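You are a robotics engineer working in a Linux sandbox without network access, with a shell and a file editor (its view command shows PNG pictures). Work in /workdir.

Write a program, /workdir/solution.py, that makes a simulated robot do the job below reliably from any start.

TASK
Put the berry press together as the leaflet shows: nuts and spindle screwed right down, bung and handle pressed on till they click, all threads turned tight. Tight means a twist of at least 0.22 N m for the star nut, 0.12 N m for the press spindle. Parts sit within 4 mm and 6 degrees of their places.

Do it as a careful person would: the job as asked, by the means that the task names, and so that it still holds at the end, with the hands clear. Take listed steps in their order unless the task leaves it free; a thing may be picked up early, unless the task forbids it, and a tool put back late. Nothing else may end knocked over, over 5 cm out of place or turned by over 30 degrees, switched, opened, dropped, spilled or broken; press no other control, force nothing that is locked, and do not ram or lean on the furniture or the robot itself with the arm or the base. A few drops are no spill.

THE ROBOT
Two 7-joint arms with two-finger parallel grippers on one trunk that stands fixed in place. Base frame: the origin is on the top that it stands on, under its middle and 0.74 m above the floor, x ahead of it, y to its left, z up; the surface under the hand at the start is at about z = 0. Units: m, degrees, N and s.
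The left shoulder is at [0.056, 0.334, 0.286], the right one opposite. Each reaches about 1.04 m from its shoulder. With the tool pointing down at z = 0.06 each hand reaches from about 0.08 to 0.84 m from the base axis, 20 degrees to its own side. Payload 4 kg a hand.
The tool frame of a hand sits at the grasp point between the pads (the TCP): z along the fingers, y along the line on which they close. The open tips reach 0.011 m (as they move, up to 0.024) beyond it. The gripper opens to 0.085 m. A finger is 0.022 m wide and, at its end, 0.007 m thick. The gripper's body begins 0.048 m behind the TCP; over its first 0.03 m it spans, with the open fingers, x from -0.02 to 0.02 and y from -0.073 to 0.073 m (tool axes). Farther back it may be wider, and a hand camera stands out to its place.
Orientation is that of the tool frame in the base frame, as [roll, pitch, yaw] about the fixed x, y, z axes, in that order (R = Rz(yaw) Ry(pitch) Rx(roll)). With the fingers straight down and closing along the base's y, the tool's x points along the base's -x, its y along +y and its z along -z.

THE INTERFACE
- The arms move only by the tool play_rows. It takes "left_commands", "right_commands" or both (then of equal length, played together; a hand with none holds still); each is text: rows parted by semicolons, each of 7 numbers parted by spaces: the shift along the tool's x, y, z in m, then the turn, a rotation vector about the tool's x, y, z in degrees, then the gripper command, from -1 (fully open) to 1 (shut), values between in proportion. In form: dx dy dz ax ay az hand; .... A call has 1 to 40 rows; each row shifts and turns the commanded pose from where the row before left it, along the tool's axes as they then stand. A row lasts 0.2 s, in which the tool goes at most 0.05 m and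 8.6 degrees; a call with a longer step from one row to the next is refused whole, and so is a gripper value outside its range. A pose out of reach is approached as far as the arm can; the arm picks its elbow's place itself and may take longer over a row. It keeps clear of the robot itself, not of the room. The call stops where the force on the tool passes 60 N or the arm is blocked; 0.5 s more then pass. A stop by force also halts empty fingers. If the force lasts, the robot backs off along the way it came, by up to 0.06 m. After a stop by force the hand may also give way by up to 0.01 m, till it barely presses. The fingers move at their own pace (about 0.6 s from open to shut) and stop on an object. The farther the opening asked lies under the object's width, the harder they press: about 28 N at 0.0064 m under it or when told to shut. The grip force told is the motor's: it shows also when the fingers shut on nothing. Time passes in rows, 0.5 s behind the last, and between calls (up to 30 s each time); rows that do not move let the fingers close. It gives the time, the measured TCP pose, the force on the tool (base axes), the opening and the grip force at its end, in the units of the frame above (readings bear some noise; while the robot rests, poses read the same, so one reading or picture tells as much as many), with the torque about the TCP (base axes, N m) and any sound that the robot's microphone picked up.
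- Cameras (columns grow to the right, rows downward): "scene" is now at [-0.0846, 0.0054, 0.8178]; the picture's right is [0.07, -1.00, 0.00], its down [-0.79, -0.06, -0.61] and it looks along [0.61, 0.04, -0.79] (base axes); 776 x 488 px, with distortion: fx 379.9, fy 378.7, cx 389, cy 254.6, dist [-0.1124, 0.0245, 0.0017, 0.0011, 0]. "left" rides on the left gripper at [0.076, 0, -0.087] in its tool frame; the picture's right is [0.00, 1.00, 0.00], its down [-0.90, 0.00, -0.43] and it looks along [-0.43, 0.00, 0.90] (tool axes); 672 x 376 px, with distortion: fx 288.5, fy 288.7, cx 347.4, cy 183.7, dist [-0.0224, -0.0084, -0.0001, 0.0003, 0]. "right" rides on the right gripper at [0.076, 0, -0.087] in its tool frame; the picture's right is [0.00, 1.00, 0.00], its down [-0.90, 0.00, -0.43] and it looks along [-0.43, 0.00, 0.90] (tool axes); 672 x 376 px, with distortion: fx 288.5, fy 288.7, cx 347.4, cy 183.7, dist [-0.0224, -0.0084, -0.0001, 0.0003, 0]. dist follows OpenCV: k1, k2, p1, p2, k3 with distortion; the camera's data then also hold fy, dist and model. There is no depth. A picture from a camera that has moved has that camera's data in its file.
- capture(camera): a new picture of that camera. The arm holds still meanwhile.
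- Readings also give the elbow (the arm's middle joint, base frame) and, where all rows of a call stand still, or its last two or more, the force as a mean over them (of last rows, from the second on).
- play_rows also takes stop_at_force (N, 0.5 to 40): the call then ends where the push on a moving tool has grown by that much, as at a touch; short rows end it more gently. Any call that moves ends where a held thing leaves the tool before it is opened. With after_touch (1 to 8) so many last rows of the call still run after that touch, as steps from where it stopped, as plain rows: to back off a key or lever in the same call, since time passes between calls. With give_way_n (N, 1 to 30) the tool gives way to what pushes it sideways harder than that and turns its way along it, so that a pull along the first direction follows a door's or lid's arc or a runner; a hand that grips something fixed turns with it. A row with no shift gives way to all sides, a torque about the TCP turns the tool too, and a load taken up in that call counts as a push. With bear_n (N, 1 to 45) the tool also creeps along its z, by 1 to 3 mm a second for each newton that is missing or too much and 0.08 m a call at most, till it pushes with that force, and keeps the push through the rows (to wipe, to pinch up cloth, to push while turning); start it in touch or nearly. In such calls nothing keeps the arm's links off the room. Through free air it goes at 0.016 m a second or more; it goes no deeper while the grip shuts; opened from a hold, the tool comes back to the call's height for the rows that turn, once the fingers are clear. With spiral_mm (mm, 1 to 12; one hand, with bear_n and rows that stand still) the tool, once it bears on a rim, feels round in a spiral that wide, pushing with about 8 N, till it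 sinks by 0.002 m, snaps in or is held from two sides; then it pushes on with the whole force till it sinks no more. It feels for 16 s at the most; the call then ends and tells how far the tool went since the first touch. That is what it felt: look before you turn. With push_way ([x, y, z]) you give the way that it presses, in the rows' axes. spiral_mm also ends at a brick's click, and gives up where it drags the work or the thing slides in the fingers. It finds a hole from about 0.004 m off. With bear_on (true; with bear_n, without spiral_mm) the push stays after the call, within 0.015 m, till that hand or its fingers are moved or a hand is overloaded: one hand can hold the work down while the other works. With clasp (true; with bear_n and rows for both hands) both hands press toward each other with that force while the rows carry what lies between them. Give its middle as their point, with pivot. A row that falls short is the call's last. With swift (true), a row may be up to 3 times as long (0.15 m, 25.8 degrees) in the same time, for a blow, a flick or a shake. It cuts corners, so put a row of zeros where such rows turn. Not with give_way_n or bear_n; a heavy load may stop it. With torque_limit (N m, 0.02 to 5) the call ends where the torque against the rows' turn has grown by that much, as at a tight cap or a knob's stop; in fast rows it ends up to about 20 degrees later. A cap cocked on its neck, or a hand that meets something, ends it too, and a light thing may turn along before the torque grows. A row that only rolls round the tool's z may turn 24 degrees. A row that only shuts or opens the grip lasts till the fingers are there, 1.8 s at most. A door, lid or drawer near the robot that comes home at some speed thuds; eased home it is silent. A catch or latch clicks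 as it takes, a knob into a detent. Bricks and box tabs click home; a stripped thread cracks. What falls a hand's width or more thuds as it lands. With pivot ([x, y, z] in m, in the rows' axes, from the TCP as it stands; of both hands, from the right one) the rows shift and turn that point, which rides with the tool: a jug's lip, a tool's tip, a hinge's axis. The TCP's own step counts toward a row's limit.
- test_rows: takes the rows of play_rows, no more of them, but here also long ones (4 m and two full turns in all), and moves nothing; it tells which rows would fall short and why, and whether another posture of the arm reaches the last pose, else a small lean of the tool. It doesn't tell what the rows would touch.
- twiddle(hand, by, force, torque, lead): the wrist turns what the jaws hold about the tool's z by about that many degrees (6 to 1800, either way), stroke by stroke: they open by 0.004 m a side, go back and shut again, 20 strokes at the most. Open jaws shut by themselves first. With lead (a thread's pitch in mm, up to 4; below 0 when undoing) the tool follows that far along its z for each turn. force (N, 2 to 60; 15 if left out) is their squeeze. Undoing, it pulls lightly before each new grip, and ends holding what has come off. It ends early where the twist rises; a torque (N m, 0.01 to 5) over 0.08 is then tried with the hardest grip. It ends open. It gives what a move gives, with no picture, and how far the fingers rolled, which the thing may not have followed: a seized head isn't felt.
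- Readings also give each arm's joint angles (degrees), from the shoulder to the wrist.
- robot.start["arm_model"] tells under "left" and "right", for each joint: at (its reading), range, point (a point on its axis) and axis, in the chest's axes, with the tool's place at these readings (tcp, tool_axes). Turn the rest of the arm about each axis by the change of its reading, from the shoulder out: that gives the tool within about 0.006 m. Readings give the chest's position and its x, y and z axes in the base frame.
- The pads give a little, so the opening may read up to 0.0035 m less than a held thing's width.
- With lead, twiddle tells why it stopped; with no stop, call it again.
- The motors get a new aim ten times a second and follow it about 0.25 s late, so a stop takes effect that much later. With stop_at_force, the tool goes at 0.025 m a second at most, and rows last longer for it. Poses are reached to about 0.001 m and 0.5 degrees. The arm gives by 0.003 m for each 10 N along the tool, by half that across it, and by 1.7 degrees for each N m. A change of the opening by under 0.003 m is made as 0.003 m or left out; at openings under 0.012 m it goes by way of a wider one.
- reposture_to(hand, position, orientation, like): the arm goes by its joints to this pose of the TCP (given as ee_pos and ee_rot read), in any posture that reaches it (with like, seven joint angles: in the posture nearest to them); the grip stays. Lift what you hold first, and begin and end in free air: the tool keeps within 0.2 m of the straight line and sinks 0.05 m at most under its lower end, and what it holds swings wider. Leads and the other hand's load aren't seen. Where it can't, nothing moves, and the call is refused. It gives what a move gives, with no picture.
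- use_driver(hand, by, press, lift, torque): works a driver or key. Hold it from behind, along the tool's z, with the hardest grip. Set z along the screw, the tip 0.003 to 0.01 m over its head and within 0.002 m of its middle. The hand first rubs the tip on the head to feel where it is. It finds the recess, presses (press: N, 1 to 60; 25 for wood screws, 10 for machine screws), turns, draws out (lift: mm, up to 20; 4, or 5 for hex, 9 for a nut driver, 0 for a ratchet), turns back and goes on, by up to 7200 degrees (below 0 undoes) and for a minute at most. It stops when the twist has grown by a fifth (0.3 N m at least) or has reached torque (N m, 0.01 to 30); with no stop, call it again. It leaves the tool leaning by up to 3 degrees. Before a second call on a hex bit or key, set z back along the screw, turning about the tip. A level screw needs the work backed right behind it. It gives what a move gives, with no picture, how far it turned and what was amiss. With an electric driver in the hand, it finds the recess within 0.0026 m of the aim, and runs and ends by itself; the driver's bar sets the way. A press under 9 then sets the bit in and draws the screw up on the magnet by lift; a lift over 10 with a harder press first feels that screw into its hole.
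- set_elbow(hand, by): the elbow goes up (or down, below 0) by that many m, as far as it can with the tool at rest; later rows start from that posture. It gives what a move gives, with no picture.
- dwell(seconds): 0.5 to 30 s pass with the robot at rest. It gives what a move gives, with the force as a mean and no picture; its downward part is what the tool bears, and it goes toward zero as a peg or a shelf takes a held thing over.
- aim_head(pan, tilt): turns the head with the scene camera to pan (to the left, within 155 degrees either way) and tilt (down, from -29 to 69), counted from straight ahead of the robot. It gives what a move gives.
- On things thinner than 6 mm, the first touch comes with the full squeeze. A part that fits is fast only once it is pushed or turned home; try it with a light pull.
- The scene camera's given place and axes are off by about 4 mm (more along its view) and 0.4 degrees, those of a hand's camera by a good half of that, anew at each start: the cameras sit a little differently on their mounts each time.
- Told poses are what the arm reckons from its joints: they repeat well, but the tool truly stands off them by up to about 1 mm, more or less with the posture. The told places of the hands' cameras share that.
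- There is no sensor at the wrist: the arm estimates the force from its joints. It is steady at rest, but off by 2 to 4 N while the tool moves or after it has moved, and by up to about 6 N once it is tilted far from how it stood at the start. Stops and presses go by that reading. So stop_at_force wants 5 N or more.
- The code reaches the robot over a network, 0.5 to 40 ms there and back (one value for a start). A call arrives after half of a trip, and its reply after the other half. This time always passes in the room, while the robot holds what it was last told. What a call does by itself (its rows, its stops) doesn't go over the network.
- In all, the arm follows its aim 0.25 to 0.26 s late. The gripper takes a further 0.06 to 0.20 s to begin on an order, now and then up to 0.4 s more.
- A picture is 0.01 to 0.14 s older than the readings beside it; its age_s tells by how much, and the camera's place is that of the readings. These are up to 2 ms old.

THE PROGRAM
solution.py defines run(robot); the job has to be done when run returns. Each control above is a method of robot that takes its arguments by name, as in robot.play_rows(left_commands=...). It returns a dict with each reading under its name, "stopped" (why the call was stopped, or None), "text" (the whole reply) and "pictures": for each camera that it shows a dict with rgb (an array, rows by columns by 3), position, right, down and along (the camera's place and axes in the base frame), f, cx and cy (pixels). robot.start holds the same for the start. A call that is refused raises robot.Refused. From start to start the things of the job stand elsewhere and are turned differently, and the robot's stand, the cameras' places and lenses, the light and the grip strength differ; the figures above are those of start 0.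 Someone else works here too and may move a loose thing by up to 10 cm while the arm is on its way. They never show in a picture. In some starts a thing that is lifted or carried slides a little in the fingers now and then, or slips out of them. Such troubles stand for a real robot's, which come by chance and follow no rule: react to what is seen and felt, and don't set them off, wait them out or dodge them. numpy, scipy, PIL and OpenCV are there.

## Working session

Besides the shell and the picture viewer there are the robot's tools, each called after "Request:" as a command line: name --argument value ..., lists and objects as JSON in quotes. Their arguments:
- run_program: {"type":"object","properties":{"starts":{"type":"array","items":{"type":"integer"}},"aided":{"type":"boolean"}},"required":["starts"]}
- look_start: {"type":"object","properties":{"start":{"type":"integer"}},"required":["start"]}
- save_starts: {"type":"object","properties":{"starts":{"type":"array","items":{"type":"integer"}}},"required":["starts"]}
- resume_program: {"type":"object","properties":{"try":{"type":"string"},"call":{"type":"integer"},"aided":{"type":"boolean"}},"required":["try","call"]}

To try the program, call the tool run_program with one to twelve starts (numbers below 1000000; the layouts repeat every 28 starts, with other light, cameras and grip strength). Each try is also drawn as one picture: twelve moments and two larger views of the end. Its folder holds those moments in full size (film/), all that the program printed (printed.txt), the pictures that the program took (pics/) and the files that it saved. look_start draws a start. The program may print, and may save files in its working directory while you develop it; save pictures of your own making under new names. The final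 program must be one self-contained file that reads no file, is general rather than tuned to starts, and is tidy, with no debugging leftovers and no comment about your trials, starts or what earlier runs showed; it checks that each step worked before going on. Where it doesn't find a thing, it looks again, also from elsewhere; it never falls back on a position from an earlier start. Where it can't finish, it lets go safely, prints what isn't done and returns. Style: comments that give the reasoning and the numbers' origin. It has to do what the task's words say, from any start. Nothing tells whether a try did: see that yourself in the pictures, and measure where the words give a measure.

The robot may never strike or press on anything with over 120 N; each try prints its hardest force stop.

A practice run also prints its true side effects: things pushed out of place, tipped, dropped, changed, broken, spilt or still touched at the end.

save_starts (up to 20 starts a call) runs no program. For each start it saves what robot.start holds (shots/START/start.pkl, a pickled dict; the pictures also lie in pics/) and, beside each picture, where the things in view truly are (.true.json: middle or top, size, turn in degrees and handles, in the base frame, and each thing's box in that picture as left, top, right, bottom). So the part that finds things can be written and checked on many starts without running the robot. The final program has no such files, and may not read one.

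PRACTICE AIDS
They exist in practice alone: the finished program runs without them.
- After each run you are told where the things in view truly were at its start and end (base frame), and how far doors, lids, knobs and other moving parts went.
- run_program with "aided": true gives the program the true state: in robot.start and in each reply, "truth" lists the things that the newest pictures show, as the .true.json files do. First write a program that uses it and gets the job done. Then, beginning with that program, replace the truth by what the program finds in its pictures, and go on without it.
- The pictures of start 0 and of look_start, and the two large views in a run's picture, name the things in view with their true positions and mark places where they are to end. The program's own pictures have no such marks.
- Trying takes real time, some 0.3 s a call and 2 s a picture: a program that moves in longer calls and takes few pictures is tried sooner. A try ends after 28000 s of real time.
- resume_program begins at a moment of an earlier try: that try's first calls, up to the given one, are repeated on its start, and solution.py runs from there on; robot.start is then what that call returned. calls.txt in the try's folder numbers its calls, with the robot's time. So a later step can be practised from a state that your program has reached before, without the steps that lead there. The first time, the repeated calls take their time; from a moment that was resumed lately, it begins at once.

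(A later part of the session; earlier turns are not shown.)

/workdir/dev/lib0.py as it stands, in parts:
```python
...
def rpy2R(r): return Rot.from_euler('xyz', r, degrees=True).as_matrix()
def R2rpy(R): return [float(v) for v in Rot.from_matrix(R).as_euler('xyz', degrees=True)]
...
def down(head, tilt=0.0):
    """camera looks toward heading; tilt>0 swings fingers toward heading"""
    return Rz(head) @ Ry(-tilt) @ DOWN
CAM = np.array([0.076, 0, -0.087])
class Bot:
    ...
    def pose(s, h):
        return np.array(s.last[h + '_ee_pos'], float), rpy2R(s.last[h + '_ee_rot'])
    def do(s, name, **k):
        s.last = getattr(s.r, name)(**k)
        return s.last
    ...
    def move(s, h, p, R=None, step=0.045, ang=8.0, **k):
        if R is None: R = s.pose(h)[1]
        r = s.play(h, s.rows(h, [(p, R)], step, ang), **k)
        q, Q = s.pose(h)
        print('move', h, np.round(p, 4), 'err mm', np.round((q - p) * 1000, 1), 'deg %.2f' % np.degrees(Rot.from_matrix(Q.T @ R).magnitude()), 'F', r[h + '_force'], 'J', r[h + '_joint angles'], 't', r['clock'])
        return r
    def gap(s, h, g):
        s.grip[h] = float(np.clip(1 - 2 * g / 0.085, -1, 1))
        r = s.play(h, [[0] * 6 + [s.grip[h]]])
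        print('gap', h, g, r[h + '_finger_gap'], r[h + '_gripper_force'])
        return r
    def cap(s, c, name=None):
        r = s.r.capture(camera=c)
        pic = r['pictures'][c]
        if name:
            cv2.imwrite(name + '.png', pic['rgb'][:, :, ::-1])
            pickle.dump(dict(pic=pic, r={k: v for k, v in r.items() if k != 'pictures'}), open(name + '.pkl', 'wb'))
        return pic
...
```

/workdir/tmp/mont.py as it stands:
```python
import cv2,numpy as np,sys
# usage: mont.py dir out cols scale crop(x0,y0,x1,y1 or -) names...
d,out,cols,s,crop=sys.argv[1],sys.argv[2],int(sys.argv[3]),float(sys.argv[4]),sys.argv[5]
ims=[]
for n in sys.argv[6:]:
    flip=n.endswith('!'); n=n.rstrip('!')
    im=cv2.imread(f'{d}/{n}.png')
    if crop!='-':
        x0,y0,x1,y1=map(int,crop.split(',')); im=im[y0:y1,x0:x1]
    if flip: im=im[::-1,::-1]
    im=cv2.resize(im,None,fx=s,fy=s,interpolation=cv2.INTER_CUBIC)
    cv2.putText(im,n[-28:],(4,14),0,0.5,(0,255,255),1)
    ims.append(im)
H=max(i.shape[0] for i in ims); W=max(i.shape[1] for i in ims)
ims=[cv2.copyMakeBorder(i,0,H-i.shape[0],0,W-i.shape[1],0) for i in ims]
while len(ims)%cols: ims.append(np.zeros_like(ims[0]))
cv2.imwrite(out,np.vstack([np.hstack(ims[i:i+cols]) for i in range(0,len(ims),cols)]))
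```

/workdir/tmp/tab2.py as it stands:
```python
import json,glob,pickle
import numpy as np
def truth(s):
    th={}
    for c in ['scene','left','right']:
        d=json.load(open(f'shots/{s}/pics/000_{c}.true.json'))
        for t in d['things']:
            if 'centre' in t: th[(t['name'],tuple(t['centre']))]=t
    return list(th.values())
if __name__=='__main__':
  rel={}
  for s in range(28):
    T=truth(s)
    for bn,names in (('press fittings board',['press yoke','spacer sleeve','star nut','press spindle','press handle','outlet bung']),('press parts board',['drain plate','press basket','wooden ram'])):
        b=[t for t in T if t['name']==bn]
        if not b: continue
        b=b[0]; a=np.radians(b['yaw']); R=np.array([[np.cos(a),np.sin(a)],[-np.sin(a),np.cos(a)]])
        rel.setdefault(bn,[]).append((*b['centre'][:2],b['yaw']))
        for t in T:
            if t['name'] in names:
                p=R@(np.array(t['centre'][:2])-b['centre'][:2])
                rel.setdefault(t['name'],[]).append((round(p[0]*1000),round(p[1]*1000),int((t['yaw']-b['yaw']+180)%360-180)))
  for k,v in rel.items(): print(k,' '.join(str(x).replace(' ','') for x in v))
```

View /workdir/tmp/a.png

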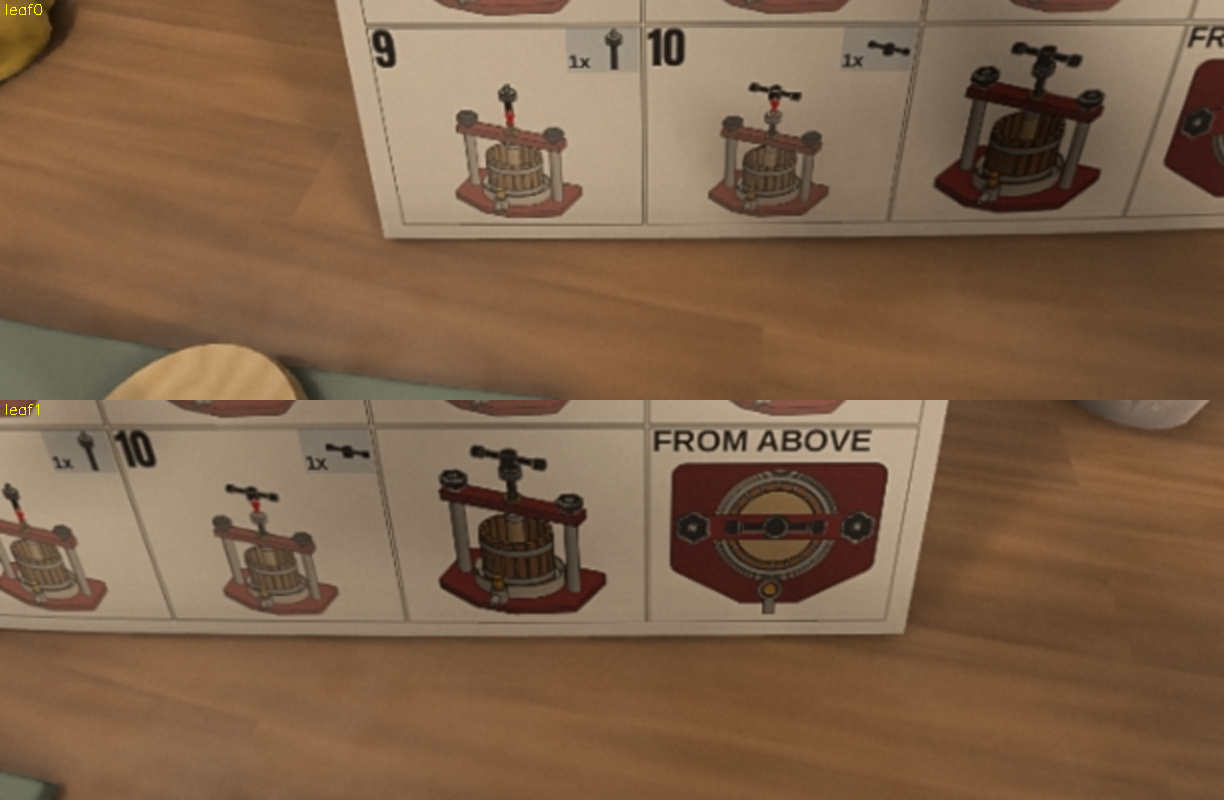

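View /workdir/tmp/b.png

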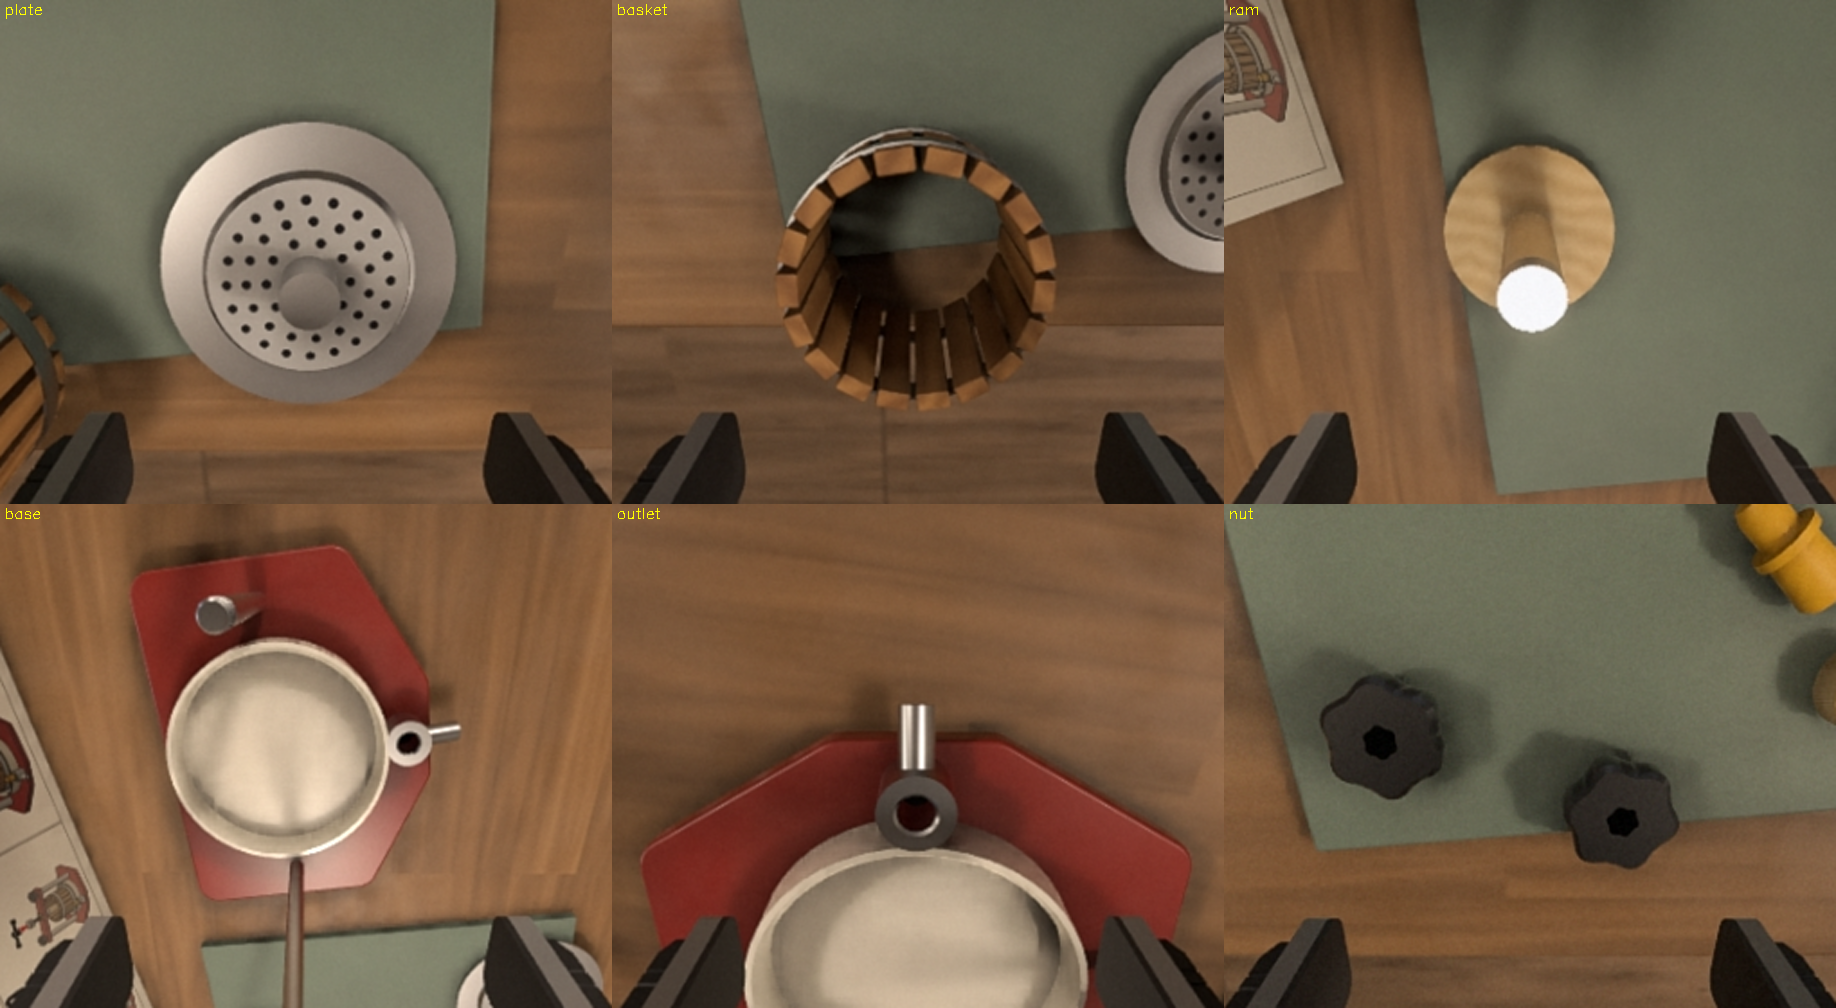

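View /workdir/tmp/c.png

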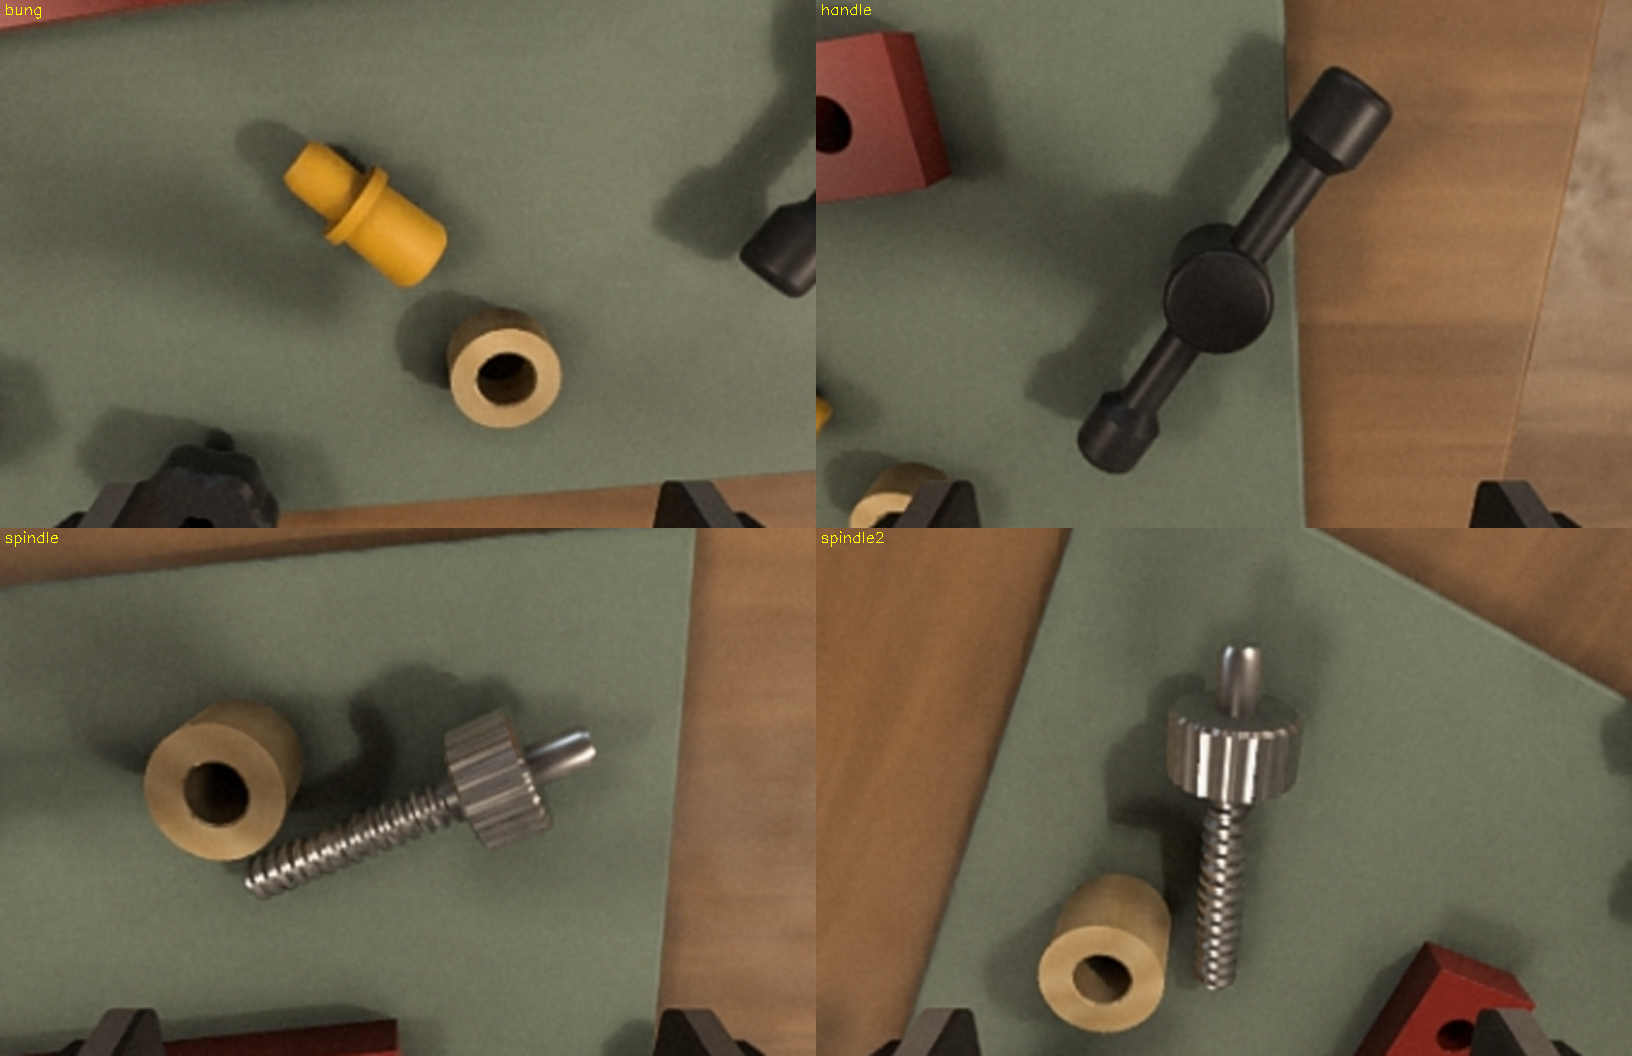

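```bash
cd /workdir; cat > tmp/tab3.py <<'E'
import sys; sys.path.insert(0,'tmp')
from tab2 import *
SH={'L':np.array([0.056,0.334]),'R':np.array([0.056,-0.334])}
for s in range(28):
    T=truth(s); o=[]
    for n,k in (('berry press base','B'),('outlet bung','bu'),('star nut','nut'),('press handle','ha'),('press spindle','sp'),('press yoke','yo'),('spacer sleeve','sl'),('drain plate','pl'),('press basket','ba'),('wooden ram','ra')):
        for t in T:
            if t['name']==n:
                p=np.array(t['centre'][:2]); h='R' if k in('pl','ba','ra') else 'L'
                e='%s%.0f'%(k,100*np.linalg.norm(p-SH[h]))
                if k=='B': e+='/%.0f'%(100*np.linalg.norm(p-SH['R']))
                if k in('bu','sp'):
                    rad=np.degrees(np.arctan2(*(p-SH[h])[::-1]))
                    e+='(y%d t%d z%d)'%((t['yaw']-rad+180)%360-180,t['tilt'],1000*t['centre'][2])
                elif t['tilt']!=0 or t['foot_top_z'][0] not in(0.009,) and k!='B': e+='[t%d f%d]'%(t['tilt'],1000*t['foot_top_z'][0])
                o.append(e)
    print(s,' '.join(o))
E
python3 tmp/tab3.py
```

```text
0 B51/55 bu53(y47 t93 z18) nut59 nut61 ha52 sp39(y-76 t82 z21) yo47 sl39 sl38 pl61 ba63 ra38
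1 B54/62 bu81(y29 t93 z18) nut72 nut74 ha78 sp70(y-94 t82 z21) yo68 sl55 sl60 pl44 ba28 ra37
2 B50/53 bu56(y-103 t93 z18) nut59 nut54 ha54[t17 f-8] sp36(y8 t82 z21) yo49 sl40 sl39 pl60 ba59 ra36
3 B57/57 bu51(y98 t93 z18) nut54 nut56 ha43 sp31(y155 t80 z21) yo44 sl38 sl35 pl55 ba57 ra39
4 B54/53 bu77(y-117 t93 z18) nut65 nut68 ha76 sp56(y156 t73 z18) yo61 sl49 sl54 pl32 ba26 ra18
5 B54/63 bu79(y111 t93 z18) nut71 nut74 ha80 sp69(y-36 t82 z21) yo69 sl56 sl61 pl42 ba29 ra34
6 B49/52 bu75(y-98 t93 z18) nut68 nut71 ha80[t180 f0] sp45(y162 t82 z12) yo62 sl49 sl53 pl37 ba24 ra30
7 B49/62 bu82(y-119 t93 z18) nut72 nut75 ha83[t18 f-8] sp63(y178 t82 z21) yo66 sl54 sl58 pl43 ba28 ra31
8 B51/63 bu78(y-80 t93 z18) nut77[t0 f0] nut73 ha77 sp63(y43 t82 z21) yo67 sl54 sl59 pl45 ba28 ra27
9 B56/63 bu82(y-40 t93 z18) nut74 nut74 ha77 sp68(y-37 t82 z21) yo69 sl56 sl61 pl46 ba26 ra39
10 B57/64 bu78(y163 t93 z18) nut72 nut75 ha82 sp66(y107 t90 z15) yo70 sl58 sl63 pl32[t9 f-1] ba26 ra41
11 B55/60 bu53(y0 t93 z18) nut64[t3 f-1] nut55 ha48 sp35(y-177 t73 z19) yo48 sl40 sl38 pl57 ba59 ra36
12 B52/63 bu82(y58 t0 z28) nut73 nut75 ha78 sp65(y-84 t82 z21) yo70 sl57 sl61 pl42 ba27 ra42
13 B61/54 bu56(y-13 t93 z18) nut59 nut53 ha44 sp31(y165 t73 z19) yo47 sl40 sl38 pl50 ba50 ra34
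14 B54/63 bu87(y-25 t93 z9) nut69 nut74 ha78 sp70(y53 t82 z21) yo66 sl54 sl59 pl43 ba29 ra39
15 B53/64 bu84(y-59 t93 z18) nut71 nut76 ha83 sp66(y101 t82 z21) yo70 sl57 sl62 pl42 ba26 ra29
16 B60/53 bu51(y126 t93 z18) nut60[t3 f-1] nut51 ha39 sp29(y-159 t73 z19) yo45 sl40 sl36 pl54 ba34 ra31
17 B51/63 bu83(y-84 t93 z18) nut69 nut75 ha85[t3 f-2] sp68(y94 t74 z19) yo66 sl53 sl59 pl40 ba25 ra38
18 B53/63 bu82(y39 t93 z18) nut72 nut76 ha84 sp64(y53 t82 z21) yo69 sl56 sl60 pl43 ba32 ra30
19 B58/63 bu76(y-64 t93 z18) nut68 nut74 ha88[t180 f0] sp67(y60 t90 z15) yo67 sl54 sl59 pl44 ba27 ra39
20 B52/57 bu60(y4 t93 z18) nut58 nut53 ha52 sp34(y60 t82 z21) yo46 sl38 sl37 pl42 ba58 ra42
21 B45/55 bu53(y-23 t93 z18) nut60[t90 f-8] nut55 ha46 sp32(y124 t79 z21) yo43 sl32 sl33 pl43 ba59[t10 f-1] ra29[t14 f-2]
22 B49/63 bu81(y89 t93 z18) nut71 nut74 ha76 sp62(y-163 t82 z21) yo66 sl54 sl58 pl41 ba27 ra31
23 B52/54 bu62(y134 t93 z18) nut57 nut58 ha52[t180 f0] sp37(y-22 t82 z21) yo50 sl41 sl40 pl60 ba57 ra41
24 B58/64 bu86(y70 t95 z18) nut78[t52 f-11] nut73 ha78 sp70(y-126 t82 z21) yo68 sl55 sl60 pl40 ba27 ra32
25 B55/54 bu50(y166 t93 z18) nut56 nut54 ha42[t16 f-8] sp29(y-98 t90 z15) yo44 sl37 sl34 pl51 ba49 ra31
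26 B51/61 bu81(y-34 t96 z18) nut74 nut72 ha80[t90 f-4] sp61(y162 t82 z21) yo66 sl53 sl58 pl41 ba28 ra32
27 B56/63 bu83(y-27 t93 z18) nut72 nut75 ha79 sp64(y-154 t82 z21) yo68 sl55 sl60 pl42 ba27 ra43
```

```bash
cd /workdir; cat > dev/lib1.py <<'E'

def rotm(axis, deg):
    return Rot.from_rotvec(np.multiply.outer(np.radians(deg), axis)).as_matrix()
X, Y, Z = np.eye(3)
class Arm:
    def __init__(s, start, h):
        m = start['arm_model'][h]; s.h = h
        s.at = np.array(m['at']); s.lim = np.array(m['range']); c = np.array(start['chest position'])
        s.pt = np.array(m['point']) + c; s.ax = np.array(m['axis']); s.ax /= np.linalg.norm(s.ax, axis=1)[:, None]
        s.tcp = np.array(m['tcp']) + c; s.tool = Rot.from_matrix(np.array(m['tool_axes']).T).as_matrix()
        J, R = s.fk(np.zeros((1, 7))); J = J[0]
        s.S = np.array([*J[0, :2], J[1, 2]]); s.a = J[3, 2] - J[1, 2]; s.b = J[5, 2] - J[3, 2]; s.c = J[7, 2] - J[5, 2]; s.R0 = R[0]
        s.sg = np.array([-1, 1, 1, 1, 1, 1, 1.]) if h == 'left' else np.array([1, 1, -1, 1, -1, 1, -1.])
    def fk(s, q):
        n = len(q); R = np.tile(np.eye(3), (n, 1, 1)); t = np.zeros((n, 3)); J = []
        for i in range(7):
            J.append(R @ s.pt[i] + t)
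            Q = rotm(s.ax[i], q[:, i] - s.at[i])
            R2 = R @ Q; t = J[-1] - R2 @ s.pt[i]; R = R2
        J.append(R @ s.tcp + t)
        return np.stack(J, 1), R @ s.tool
    def ik(s, p, R, psi, flip):
        W = p - s.c * R[:, :, 2]; d = W - s.S; L = np.linalg.norm(d, axis=1); d = d / L[:, None]
        q4 = np.degrees(np.arccos(np.clip((L ** 2 - s.a ** 2 - s.b ** 2) / (2 * s.a * s.b), -1, 1)))
        al = (s.a ** 2 - s.b ** 2 + L ** 2) / (2 * L); r = np.sqrt(np.maximum(s.a ** 2 - al ** 2, 1e-8))
        up = Z - d * d[:, 2:]; up /= np.linalg.norm(up, axis=1)[:, None]; side = np.cross(d, up) * s.sg[0]
        ps = np.radians(psi)[:, None]
        E = al[:, None] * d + r[:, None] * (np.cos(ps) * up + np.sin(ps) * side)
        u = E / np.linalg.norm(E, axis=1)[:, None]
        t1 = np.degrees(np.arctan2(u[:, 1], u[:, 0])); q2 = np.degrees(np.arccos(u[:, 2]))
        A = rotm(Z, t1) @ rotm(Y, q2); f = np.einsum('nji,nj->ni', A, W - s.S - E)
        t3 = np.degrees(np.arctan2(f[:, 1], f[:, 0])); A = A @ rotm(Z, t3) @ rotm(Y, q4)
        B = A.transpose(0, 2, 1) @ R @ s.R0.T
        q6 = np.degrees(np.arccos(np.clip(B[:, 2, 2], -1, 1))) * flip
        t5 = np.degrees(np.arctan2(B[:, 1, 2] * flip, B[:, 0, 2] * flip)); t7 = np.degrees(np.arctan2(B[:, 2, 1] * flip, -B[:, 2, 0] * flip))
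        return np.stack([t1, q2, t3, q4, t5, q6, t7], 1) * s.sg
    def best(s, p, R, q0):
        psi = np.tile(np.arange(-30, 91, 7.5), 2); flip = np.repeat([1, -1], len(psi) // 2); n = len(psi)
        q = s.ik(np.tile(p, (n, 1)), np.tile(R, (n, 1, 1)), psi, flip)
        mg = np.minimum(q - s.lim[:, 0], s.lim[:, 1] - q).min(1)
        cost = np.abs(psi - 20) + 0.1 * np.abs(q - q0).sum(1) + 5 * np.maximum(0, 20 - mg) + 1e4 * (mg < 3)
        i = cost.argmin()
        return q[i], mg[i]

def goto(b, h, p, R):
    if not hasattr(b, 'arms'): b.arms = {k: Arm(b.r.start, k) for k in ('left', 'right')}
    q, mg = b.arms[h].best(np.array(p), R, np.array(b.last[h + '_joint angles']))
    t0 = b.last['clock']
    try: r = b.do('reposture_to', hand=h, position=[float(v) for v in p], orientation=R2rpy(R), like=[float(v) for v in q])
    except b.r.Refused as e:
        print('REFUSED', h, np.round(p, 3), np.round(q), mg, e); return None
    pp, Q = b.pose(h)
    print('goto', h, np.round(p, 3), 'err', np.round((pp - p) * 1000, 1), '%.2f' % np.degrees(Rot.from_matrix(Q.T @ R).magnitude()), 'dq', np.round(np.array(r[h + '_joint angles']) - q), 'dt %.1f' % (r['clock'] - t0), r['stopped'] or '')
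    return r
def view(b, h, name, tgt, d, head, tilt=0, off=0.02, lin=False):
    R = down(head, tilt); look = R @ np.array([-0.43, 0, 0.9]); dn = R @ np.array([-0.9, 0, -0.43])
    p = np.array(tgt) - look * d + dn * off - R @ CAM
    if (b.move(h, p, R) if lin else goto(b, h, p, R)): return b.cap(h, name)
E
cat > dev/e3.py <<'E'
def run(robot):
    b = Bot(robot)
    B = [0.462, 0.033, 0.03]
    goto(b, 'right', [0.4, -0.4, 0.35], down(0))
    for k, (hd, tl, d) in enumerate([(0, -10, .36), (60, 0, .36), (120, 0, .38), (180, -20, .36), (240, 0, .38), (300, 0, .38), (100, -25, .33), (0, -25, .33)]):
        view(b, 'left', 'Lb%d' % k, B, d, hd, tl, 0.03)
    goto(b, 'left', [0.45, 0.35, 0.35], down(0))
    for k, (hd, tl, d) in enumerate([(0, -10, .36), (-60, 0, .36), (-120, 0, .38), (-180, -20, .36), (-240, 0, .38), (-300, 0, .38), (-100, -25, .33), (0, -25, .33)]):
        view(b, 'right', 'Rb%d' % k, B, d, hd, tl, 0.03)
    # gripper seen by the other hand
    goto(b, 'right', [0.45, -0.25, 0.4], down(0))
    goto(b, 'left', [0.5, 0.15, 0.32], down(0))
    view(b, 'right', 'g0', [0.48, 0.15, 0.38], 0.3, 90, 64.5, 0.03)
    goto(b, 'left', [0.5, 0.15, 0.32], down(90))
    b.cap('right', 'g1')
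    for g in (0.04, 0.02, 0.0):
        b.gap('left', g); b.cap('right', 'g1_%d' % (g * 1000)); b.cap('left', 'own_%d' % (g * 1000))
    goto(b, 'left', [0.5, 0.15, 0.32], down(0)); b.cap('right', 'g0_0')
    goto(b, 'left', [0.5, 0.15, 0.32], down(270)); b.cap('right', 'g2_0')
E
cat dev/lib0.py dev/lib1.py dev/e3.py > solution.py; python3 -c "
import pickle
exec(open('solution.py').read())
s=pickle.load(open('shots/0/start.pkl','rb'))
for h in ('left','right'):
    a=Arm(s,h); print(a.S,a.a,a.b,a.c,a.R0.round(2)); print(a.fk(np.zeros((1,7)))[0].round(4))
    print(a.best(np.array(s[h+'_ee_pos']),rpy2R(s[h+'_ee_rot']),a.at),a.at)
"
```

```text
[0.0599 0.3299 0.2857] 0.42080578512328864 0.31438976597781554 0.3095003001063845 [[-1.  0.  0.]
 [-0. -1.  0.]
 [ 0.  0.  1.]]
[[[0.0599 0.3299 0.1574]
  [0.0599 0.3353 0.2857]
  [0.0599 0.3416 0.4961]
  [0.0599 0.3353 0.7065]
  [0.06   0.3289 0.915 ]
  [0.06   0.3288 1.0209]
  [0.06   0.3286 1.1883]
  [0.0601 0.3287 1.3304]]]
(array([-45.07241241,  22.37646617, -72.35313902,  85.92275617,
        21.20947583,  87.12881467, 153.05326421]), np.float64(21.946735787375047)) [-45.38  30.88 -82.73  84.42  30.58  91.03 144.58]
[ 0.0599 -0.3301  0.2857] 0.42077389947719374 0.3143537311219058 0.3095005078792441 [[-1. -0. -0.]
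 [ 0. -1.  0.]
 [-0.  0.  1.]]
[[[ 0.0599 -0.3301  0.1574]
  [ 0.0599 -0.3355  0.2857]
  [ 0.0599 -0.3418  0.4961]
  [ 0.0598 -0.3355  0.7065]
  [ 0.0599 -0.3291  0.9149]
  [ 0.0598 -0.3289  1.0208]
  [ 0.0598 -0.3287  1.1883]
  [ 0.0598 -0.3287  1.3303]]]
(array([  6.72359949,  15.89562464, -44.336884  ,  85.67118358,
        11.05856675,  82.8684576 , 128.57590818]), np.float64(34.13154240248085)) [ 29.21  13.14 -13.38  85.33   3.    81.83 137.25]
```

Request:
run_program --starts '[0]'

```text
start 0: the program ran to its end; ended at 126 s after 52 calls; force stops 0; side effects: none; picture: runs/006_start0/film.png
truly, at the start (base frame, m): berry press base middle [0.462, 0.033, 0.089], turned 97.0 degrees; drain plate middle [0.643, -0.177, 0.024], turned -88.0 degrees; press basket middle [0.682, -0.336, 0.052], turned -51.0 degrees; wooden ram middle [0.43, -0.251, 0.055], turned -146.0 degrees; press yoke middle [0.529, 0.319, 0.02], turned 97.0 degrees; spacer sleeve middle [0.436, 0.231, 0.075], turned 95.0 degrees; spacer sleeve middle [0.43, 0.3, 0.075], turned 95.0 degrees; star nut middle [0.635, 0.249, 0.02], turned 95.0 degrees; star nut middle [0.661, 0.322, 0.02], turned -131.0 degrees; press spindle middle [0.434, 0.421, 0.021], turned -64.0 degrees; press handle middle [0.554, 0.483, 0.021], turned -34.0 degrees; outlet bung middle [0.583, 0.365, 0.018], turned 51.0 degrees; berry press leaflet middle [0.202, -0.041, 0.133], turned 101.0 degrees; press fittings board middle [0.526, 0.349, 0.02], turned 95.0 degrees; press parts board middle [0.538, -0.266, 0.005], turned 96.0 degrees
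truly, at the end (base frame, m): berry press base middle [0.462, 0.033, 0.089], turned 97.0 degrees; drain plate middle [0.643, -0.177, 0.024], turned -88.0 degrees; press basket middle [0.682, -0.336, 0.052], turned -51.0 degrees; wooden ram middle [0.43, -0.251, 0.055], turned -146.0 degrees; press yoke middle [0.529, 0.319, 0.02], turned 97.0 degrees; spacer sleeve middle [0.436, 0.231, 0.075], turned 95.0 degrees; spacer sleeve middle [0.43, 0.3, 0.075], turned 95.0 degrees; star nut middle [0.635, 0.249, 0.02], turned 95.0 degrees; star nut middle [0.661, 0.322, 0.02], turned -131.0 degrees; press spindle middle [0.434, 0.421, 0.021], turned -64.0 degrees; press handle middle [0.554, 0.483, 0.021], turned -34.0 degrees; outlet bung middle [0.583, 0.365, 0.018], turned 51.0 degrees; press fittings board middle [0.526, 0.349, 0.02], turned 95.0 degrees; berry press leaflet middle [0.202, -0.041, 0.133], turned 101.0 degrees
truly, parts that move: citrus press lever turns from 80 (shut) to 0 (open) degrees: 80 at the start, 80 to 80 on the way, 80 at the end
goto right [ 0.4  -0.4   0.35] err [ 0.4  0.1 -0.1] 0.30 dq [ 4.  2.  3. -2.  2.  0.  0.] dt 5.2 
goto left [0.454 0.033 0.285] err [0.1 0.  0.3] 0.22 dq [-0.  1. -1. -1.  1. -0. -0.] dt 3.4 
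goto left [ 0.436 -0.012  0.28 ] err [-0.4 -0.1 -0. ] 0.24 dq [ 1.  1.  1. -1.  0.  0.  0.] dt 4.2 
goto left [ 0.492 -0.019  0.298] err [-0.3  0.  -0.1] 0.14 dq [ 1.  1.  2. -1. -1. -0.  1.] dt 3.4 
goto left [0.425 0.033 0.283] err [ 0.2 -0.2 -0.6] 0.10 dq [ 3.  1.  4. -1. -1. -1.  1.] dt 4.7 
goto left [0.492 0.085 0.298] err [ 0.3 -0.3  0.3] 0.22 dq [ 1.  1.  1. -1.  0.  0.  0.] dt 2.4 
goto left [0.432 0.085 0.298] err [-0.1  0.3 -0.3] 0.14 dq [ 0. -0.  0.  0. -0.  0.  1.] dt 3.2 
goto left [0.452 0.091 0.248] err [-0.1  0.1  0.1] 0.26 dq [ 2.  1.  1. -1.  1. -0. -0.] dt 11.1 
goto left [0.521 0.033 0.248] err [0.5 0.  0. ] 0.14 dq [-0.  1. -2. -1.  2.  0. -0.] dt 5.1 
goto left [0.45 0.35 0.35] err [0.3 0.4 0.2] 0.30 dq [ 3.  2.  2. -2.  1.  0. -0.] dt 4.0 
goto right [0.454 0.033 0.285] err [-0.2 -0.1  0. ] 0.22 dq [-0.  1. -1. -1.  1.  0. -1.] dt 4.9 
goto right [0.436 0.078 0.28 ] err [-0.2 -0.2 -0.3] 0.44 dq [ 1.  1.  1. -1. -0.  0.  1.] dt 4.2 
goto right [0.492 0.085 0.298] err [-0.3 -0.2 -0.3] 0.22 dq [ 1.  0.  1. -0. -1. -1.  0.] dt 3.4 
goto right [0.425 0.033 0.283] err [0.1 0.2 0.1] 0.19 dq [ 2.  0.  3. -1. -1. -1.  1.] dt 4.8 
goto right [ 0.492 -0.019  0.298] err [-0.   0.1  0.2] 0.22 dq [ 1.  1.  1. -1. -0. -0.  1.] dt 2.4 
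goto right [ 0.432 -0.019  0.298] err [-0.2  0.1  0.1] 0.24 dq [-0. -0. -0.  0. -0.  0.  0.] dt 3.0 
goto right [ 0.452 -0.025  0.248] err [ 0.4 -0.1 -0.2] 0.49 dq [ 1.  2.  1. -1.  1.  0. -1.] dt 10.7 
REFUSED right [0.521 0.033 0.248] [ 32.  71. -23.   0.   6. 130. 140.] -12.774362662296483 it found no way there; nothing moved
goto right [ 0.45 -0.25  0.4 ] err [ 0.1 -0.2  0. ] 0.17 dq [ 2.  2.  2. -1.  1.  0. -0.] dt 6.1 
goto left [0.5  0.15 0.32] err [ 0.4 -0.4  0.2] 0.28 dq [ 1.  1.  0. -1.  1.  0. -0.] dt 2.9 
goto right [ 0.48  -0.038  0.441] err [ 0.3  0.4 -0.5] 0.31 dq [ 2.  1.  2. -1.  0. -0.  0.] dt 9.0 
goto left [0.5  0.15 0.32] err [ 0.1  0.1 -0.4] 0.14 dq [ 2.  1.  3. -1. -1. -0.  1.] dt 5.2 
gap left 0.04 0.0404 0.0
gap left 0.02 0.0204 0.1
gap left 0.0 0.0 22.9
goto left [0.5  0.15 0.32] err [ 0.3  0.6 -0.3] 0.22 dq [-0.  1. -1. -1.  1. -0. -1.] dt 5.2 
goto left [0.5  0.15 0.32] err [-0.1  0.1 -0.4] 0.22 dq [ 2.  0.  4. -1. -1. -1.  2.] dt 14.2
```

```bash
cd /workdir; python3 tmp/mont.py runs/006_start0 tmp/a.png 3 1.7 170,0,530,260 g0 g1 g1_20 g0_0 g2_0 g1_0
cat > dev/cam.py <<'E'
import numpy as np, cv2, pickle
from scipy.spatial.transform import Rotation as Rot
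from scipy.optimize import least_squares
class View:
    def __init__(s, pic, corr=None):
        s.pic = pic; s.rgb = pic['rgb']
        s.K = np.array([[pic['f'], 0, pic['cx']], [0, pic['fy'], pic['cy']], [0, 0, 1.]]); s.dist = np.array(pic['dist'], float)
        s.R0 = Rot.from_matrix(np.array([pic['right'], pic['down'], pic['along']]).T).as_matrix(); s.p0 = np.array(pic['position'], float)
        s.set(np.zeros(6) if corr is None else corr)
    def set(s, c):
        s.p = s.p0 + s.R0 @ c[:3]; s.R = s.R0 @ Rot.from_rotvec(c[3:]).as_matrix()
    def proj(s, P):
        c = (np.asarray(P) - s.p) @ s.R; x = c[..., 0] / c[..., 2]; y = c[..., 1] / c[..., 2]
        k1, k2, p1, p2, k3 = s.dist; r = x * x + y * y; g = 1 + r * (k1 + r * k2)
        return np.stack([s.K[0, 0] * (x * g + 2 * p1 * x * y + p2 * (r + 2 * x * x)) + s.K[0, 2], s.K[1, 1] * (y * g + p1 * (r + 2 * y * y) + 2 * p2 * x * y) + s.K[1, 2]], -1)
    def rays(s, uv):
        n = cv2.undistortPoints(np.asarray(uv, float).reshape(-1, 1, 2), s.K, s.dist).reshape(-1, 2)
        d = np.c_[n, np.ones(len(n))] @ s.R.T
        return d / np.linalg.norm(d, axis=1)[:, None]
    def onz(s, uv, z):
        d = s.rays(uv); return s.p + d * ((z - s.p[2]) / d[:, 2])[:, None]
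    def ortho(s, c, z, half, mm):
        g = np.arange(-half, half + 1e-9, mm / 1000)
        P = np.stack([*np.meshgrid(c[0] + g, c[1] + g), np.full((len(g), len(g)), z)], -1)
        uv = s.proj(P).astype(np.float32)
        return cv2.remap(s.rgb, uv[..., 0], uv[..., 1], cv2.INTER_CUBIC)
def load(f, corr=None): return View(pickle.load(open(f + '.pkl', 'rb'))['pic'], corr)
E
cat > tmp/ba.py <<'E'
import sys; sys.path.insert(0,'dev')
from cam import *
import itertools
def calib(V,verbose=True):
    sift=cv2.SIFT_create(contrastThreshold=0.015); F=[]
    for v in V:
        g=cv2.cvtColor(v.rgb,cv2.COLOR_RGB2GRAY); m=np.full(g.shape,255,np.uint8); m[225:]=0
        k,d=sift.detectAndCompute(g,m); F.append((np.array([p.pt for p in k])-0.25,d))
    M=[]
    for i,j in itertools.combinations(range(len(V)),2):
        mm=[a for a,b in cv2.BFMatcher().knnMatch(F[i][1],F[j][1],k=2) if a.distance<0.75*b.distance]
        if mm: M.append((i,j,F[i][0][[a.queryIdx for a in mm]],F[j][0][[a.trainIdx for a in mm]]))
    def res(c):
        for v in V: v.set(c)
        o=[]
        for i,j,a,b in M:
            A=V[i].rays(a); B=V[j].rays(b); t=V[j].p-V[i].p; t/=np.linalg.norm(t)
            n1=np.cross(t,A); n2=np.cross(t,B)
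            o.append(288*(n1*B).sum(1)/np.sqrt((n1**2).sum(1)+(n2**2).sum(1)))
        return np.concatenate(o)
    r=res(np.zeros(6)); keep=np.abs(r)<5
    sol=least_squares(lambda c: np.r_[res(c)[keep],c[:3]/0.003*0.3,c[3:]/0.005*.3],np.zeros(6),loss='cauchy',f_scale=0.5,x_scale=0.003)
    r2=res(sol.x)
    if verbose: print(len(r),keep.sum(),'med before %.2f after %.2f'%(np.median(np.abs(r[keep])),np.median(np.abs(r2[keep]))),(sol.x[:3]*1000).round(2),np.degrees(sol.x[3:]).round(3),'sd',(np.sqrt(np.diag(np.linalg.inv(sol.jac.T@sol.jac)))*0.4*[1000,1000,1000,57,57,57]).round(2))
    return sol.x
if __name__=='__main__':
  for h,n in (('L',8),('R',7)):
    V=[load(f'runs/006_start0/{h}b{k}') for k in range(n)]
    c=calib(V); np.save(f'tmp/corr0_{h}.npy',c)
    calib(V[::2]); calib(V[1::2]); calib(V[:4]); calib(V[3:])
E
python3 tmp/ba.py
```

```text
2018 1091 med before 0.25 after 0.20 [-1.25 -0.    1.89] [ 0.025  0.212 -0.223] sd [0.16 0.23 0.91 0.03 0.03 0.08]
376 179 med before 0.27 after 0.20 [-2.76  0.85  3.08] [ 0.192  0.374 -0.074] sd [0.53 0.64 2.51 0.11 0.09 0.21]
426 220 med before 0.24 after 0.21 [-1.02 -0.47  0.6 ] [-0.059  0.115  0.19 ] sd [0.27 0.51 2.23 0.08 0.05 0.18]
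311 156 med before 0.35 after 0.31 [-0.45  0.63  0.2 ] [0.103 0.08  0.101] sd [0.4  0.64 3.56 0.08 0.08 0.29]
651 345 med before 0.25 after 0.20 [-1.09 -0.15  1.6 ] [0.009 0.139 0.178] sd [0.22 0.34 1.58 0.04 0.04 0.19]
1344 767 med before 0.47 after 0.17 [-0.38 -0.43 -0.8 ] [-0.059 -0.075  0.352] sd [0.25 0.32 1.33 0.04 0.04 0.11]
256 104 med before 0.54 after 0.23 [-0.09 -0.5   0.3 ] [-0.058 -0.157  0.581] sd [0.97 1.14 3.1  0.19 0.17 0.39]
195 123 med before 0.48 after 0.13 [ 0.64 -0.45 -0.24] [-0.016 -0.141 -0.081] sd [0.9  1.2  3.41 0.17 0.16 0.34]
265 124 med before 0.54 after 0.28 [-1.51 -0.44 -0.02] [-0.041  0.076  0.069] sd [0.43 1.13 3.78 0.15 0.08 0.32]
457 262 med before 0.62 after 0.14 [-2.11 -0.85 -0.04] [-0.103  0.306 -1.02 ] sd [0.63 0.53 2.43 0.06 0.11 0.29]
```

View /workdir/tmp/a.png

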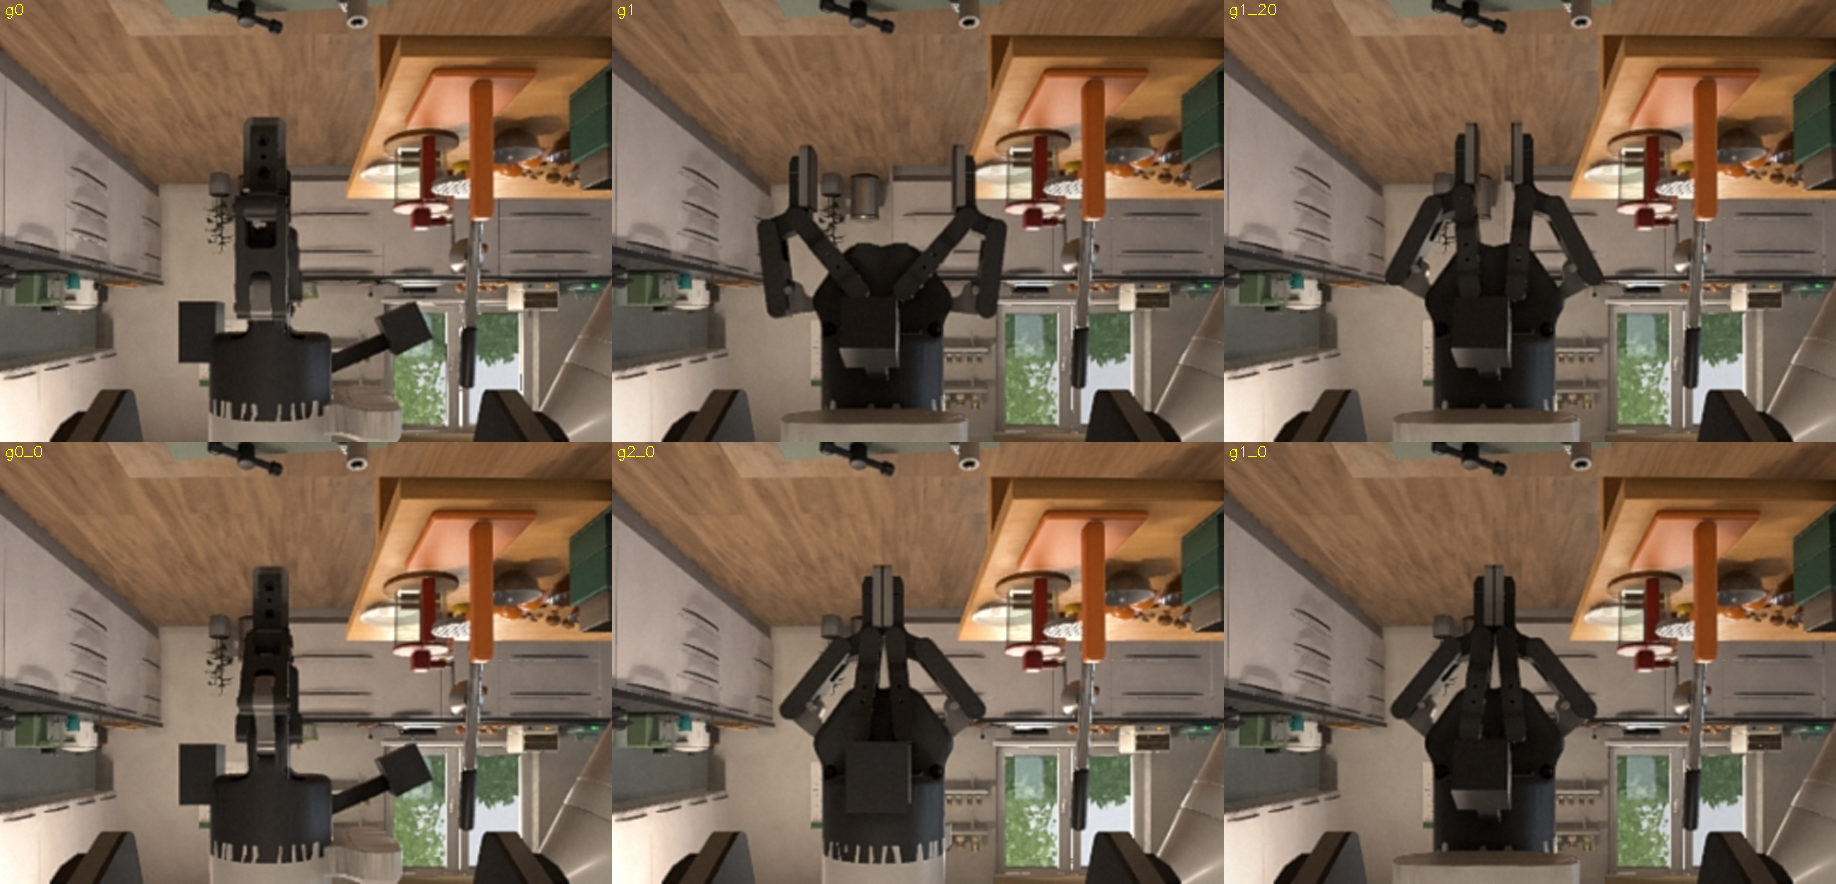

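```bash
cd /workdir; cat > dev/e4.py <<'E'
def run(robot):
    b = Bot(robot)
    T = {}
    for t in robot.start['truth']:
        if 'centre' in t: T.setdefault(t['name'], []).append(t)
    def look(h, name, tgt, views, d=0.17):
        for k, (hd, tl) in enumerate(views):
            R = down(hd, tl); lk = R @ np.array([-0.43, 0, 0.9]); dn = R @ np.array([-0.9, 0, -0.43])
            p = np.array(tgt) - lk * d + dn * 0.01 - R @ CAM
            if not goto(b, h, [p[0], p[1], max(0.27, p[2])], R): continue
            b.move(h, p, R); b.cap(h, '%s%d' % (name, k)); b.move(h, [p[0], p[1], max(0.27, p[2])], R)
    if abs(T['berry press base'][0]['yaw'] - 97) < 1:
        goto(b, 'right', [0.4, -0.4, 0.35], down(0))
        look('left', 'nut', [0.635, 0.249, 0.02], [(0, 0), (90, 35), (270, 20)], 0.15)
        look('left', 'han', [0.554, 0.483, 0.02], [(236, 30), (146, 0), (56, 0)], 0.15)
        look('left', 'bung', [0.6, 0.375, 0.02], [(141, -15), (231, 10), (0, 0)], 0.15)
        look('left', 'spi', [0.434, 0.421, 0.02], [(206, -15), (0, 30), (270, 10)], 0.16)
        look('left', 'yoke', [0.529, 0.319, 0.02], [(187, 20), (270, 0)], 0.18)
        look('left', 'slv', [0.433, 0.265, 0.08], [(185, 35)], 0.2)
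        look('left', 'slvt', [0.433, 0.265, 0.14], [(185, -15), (5, 0)], 0.15)
        look('left', 'out', [0.53, 0.04, 0.03], [(187, 0), (250, 10)], 0.15)
        look('left', 'rod', [0.44, 0.117, 0.17], [(7, -10), (270, 35), (187, 10)], 0.15)
        goto(b, 'left', [0.45, 0.35, 0.35], down(0))
        look('right', 'rodR', [0.46, -0.052, 0.17], [(7, -10), (-187, 10)], 0.15)
        look('right', 'pla', [0.643, -0.177, 0.02], [(0, 35), (-90, 0)], 0.18)
        look('right', 'bas', [0.682, -0.336, 0.05], [(0, 35), (-90, 0)], 0.22)
        look('right', 'ram', [0.43, -0.251, 0.05], [(-90, 35), (-180, 0)], 0.2)
    else:
        for n in ('star nut', 'press handle'):
            for t in T[n]:
                if t['tilt'] > 30:
                    look('left', 'odd', t['centre'], [(0, 0), (90, 10), (200, 0), (270, 20)], 0.15)
E
cat dev/lib0.py dev/lib1.py dev/e4.py > solution.py
```

```text
(no output)
```

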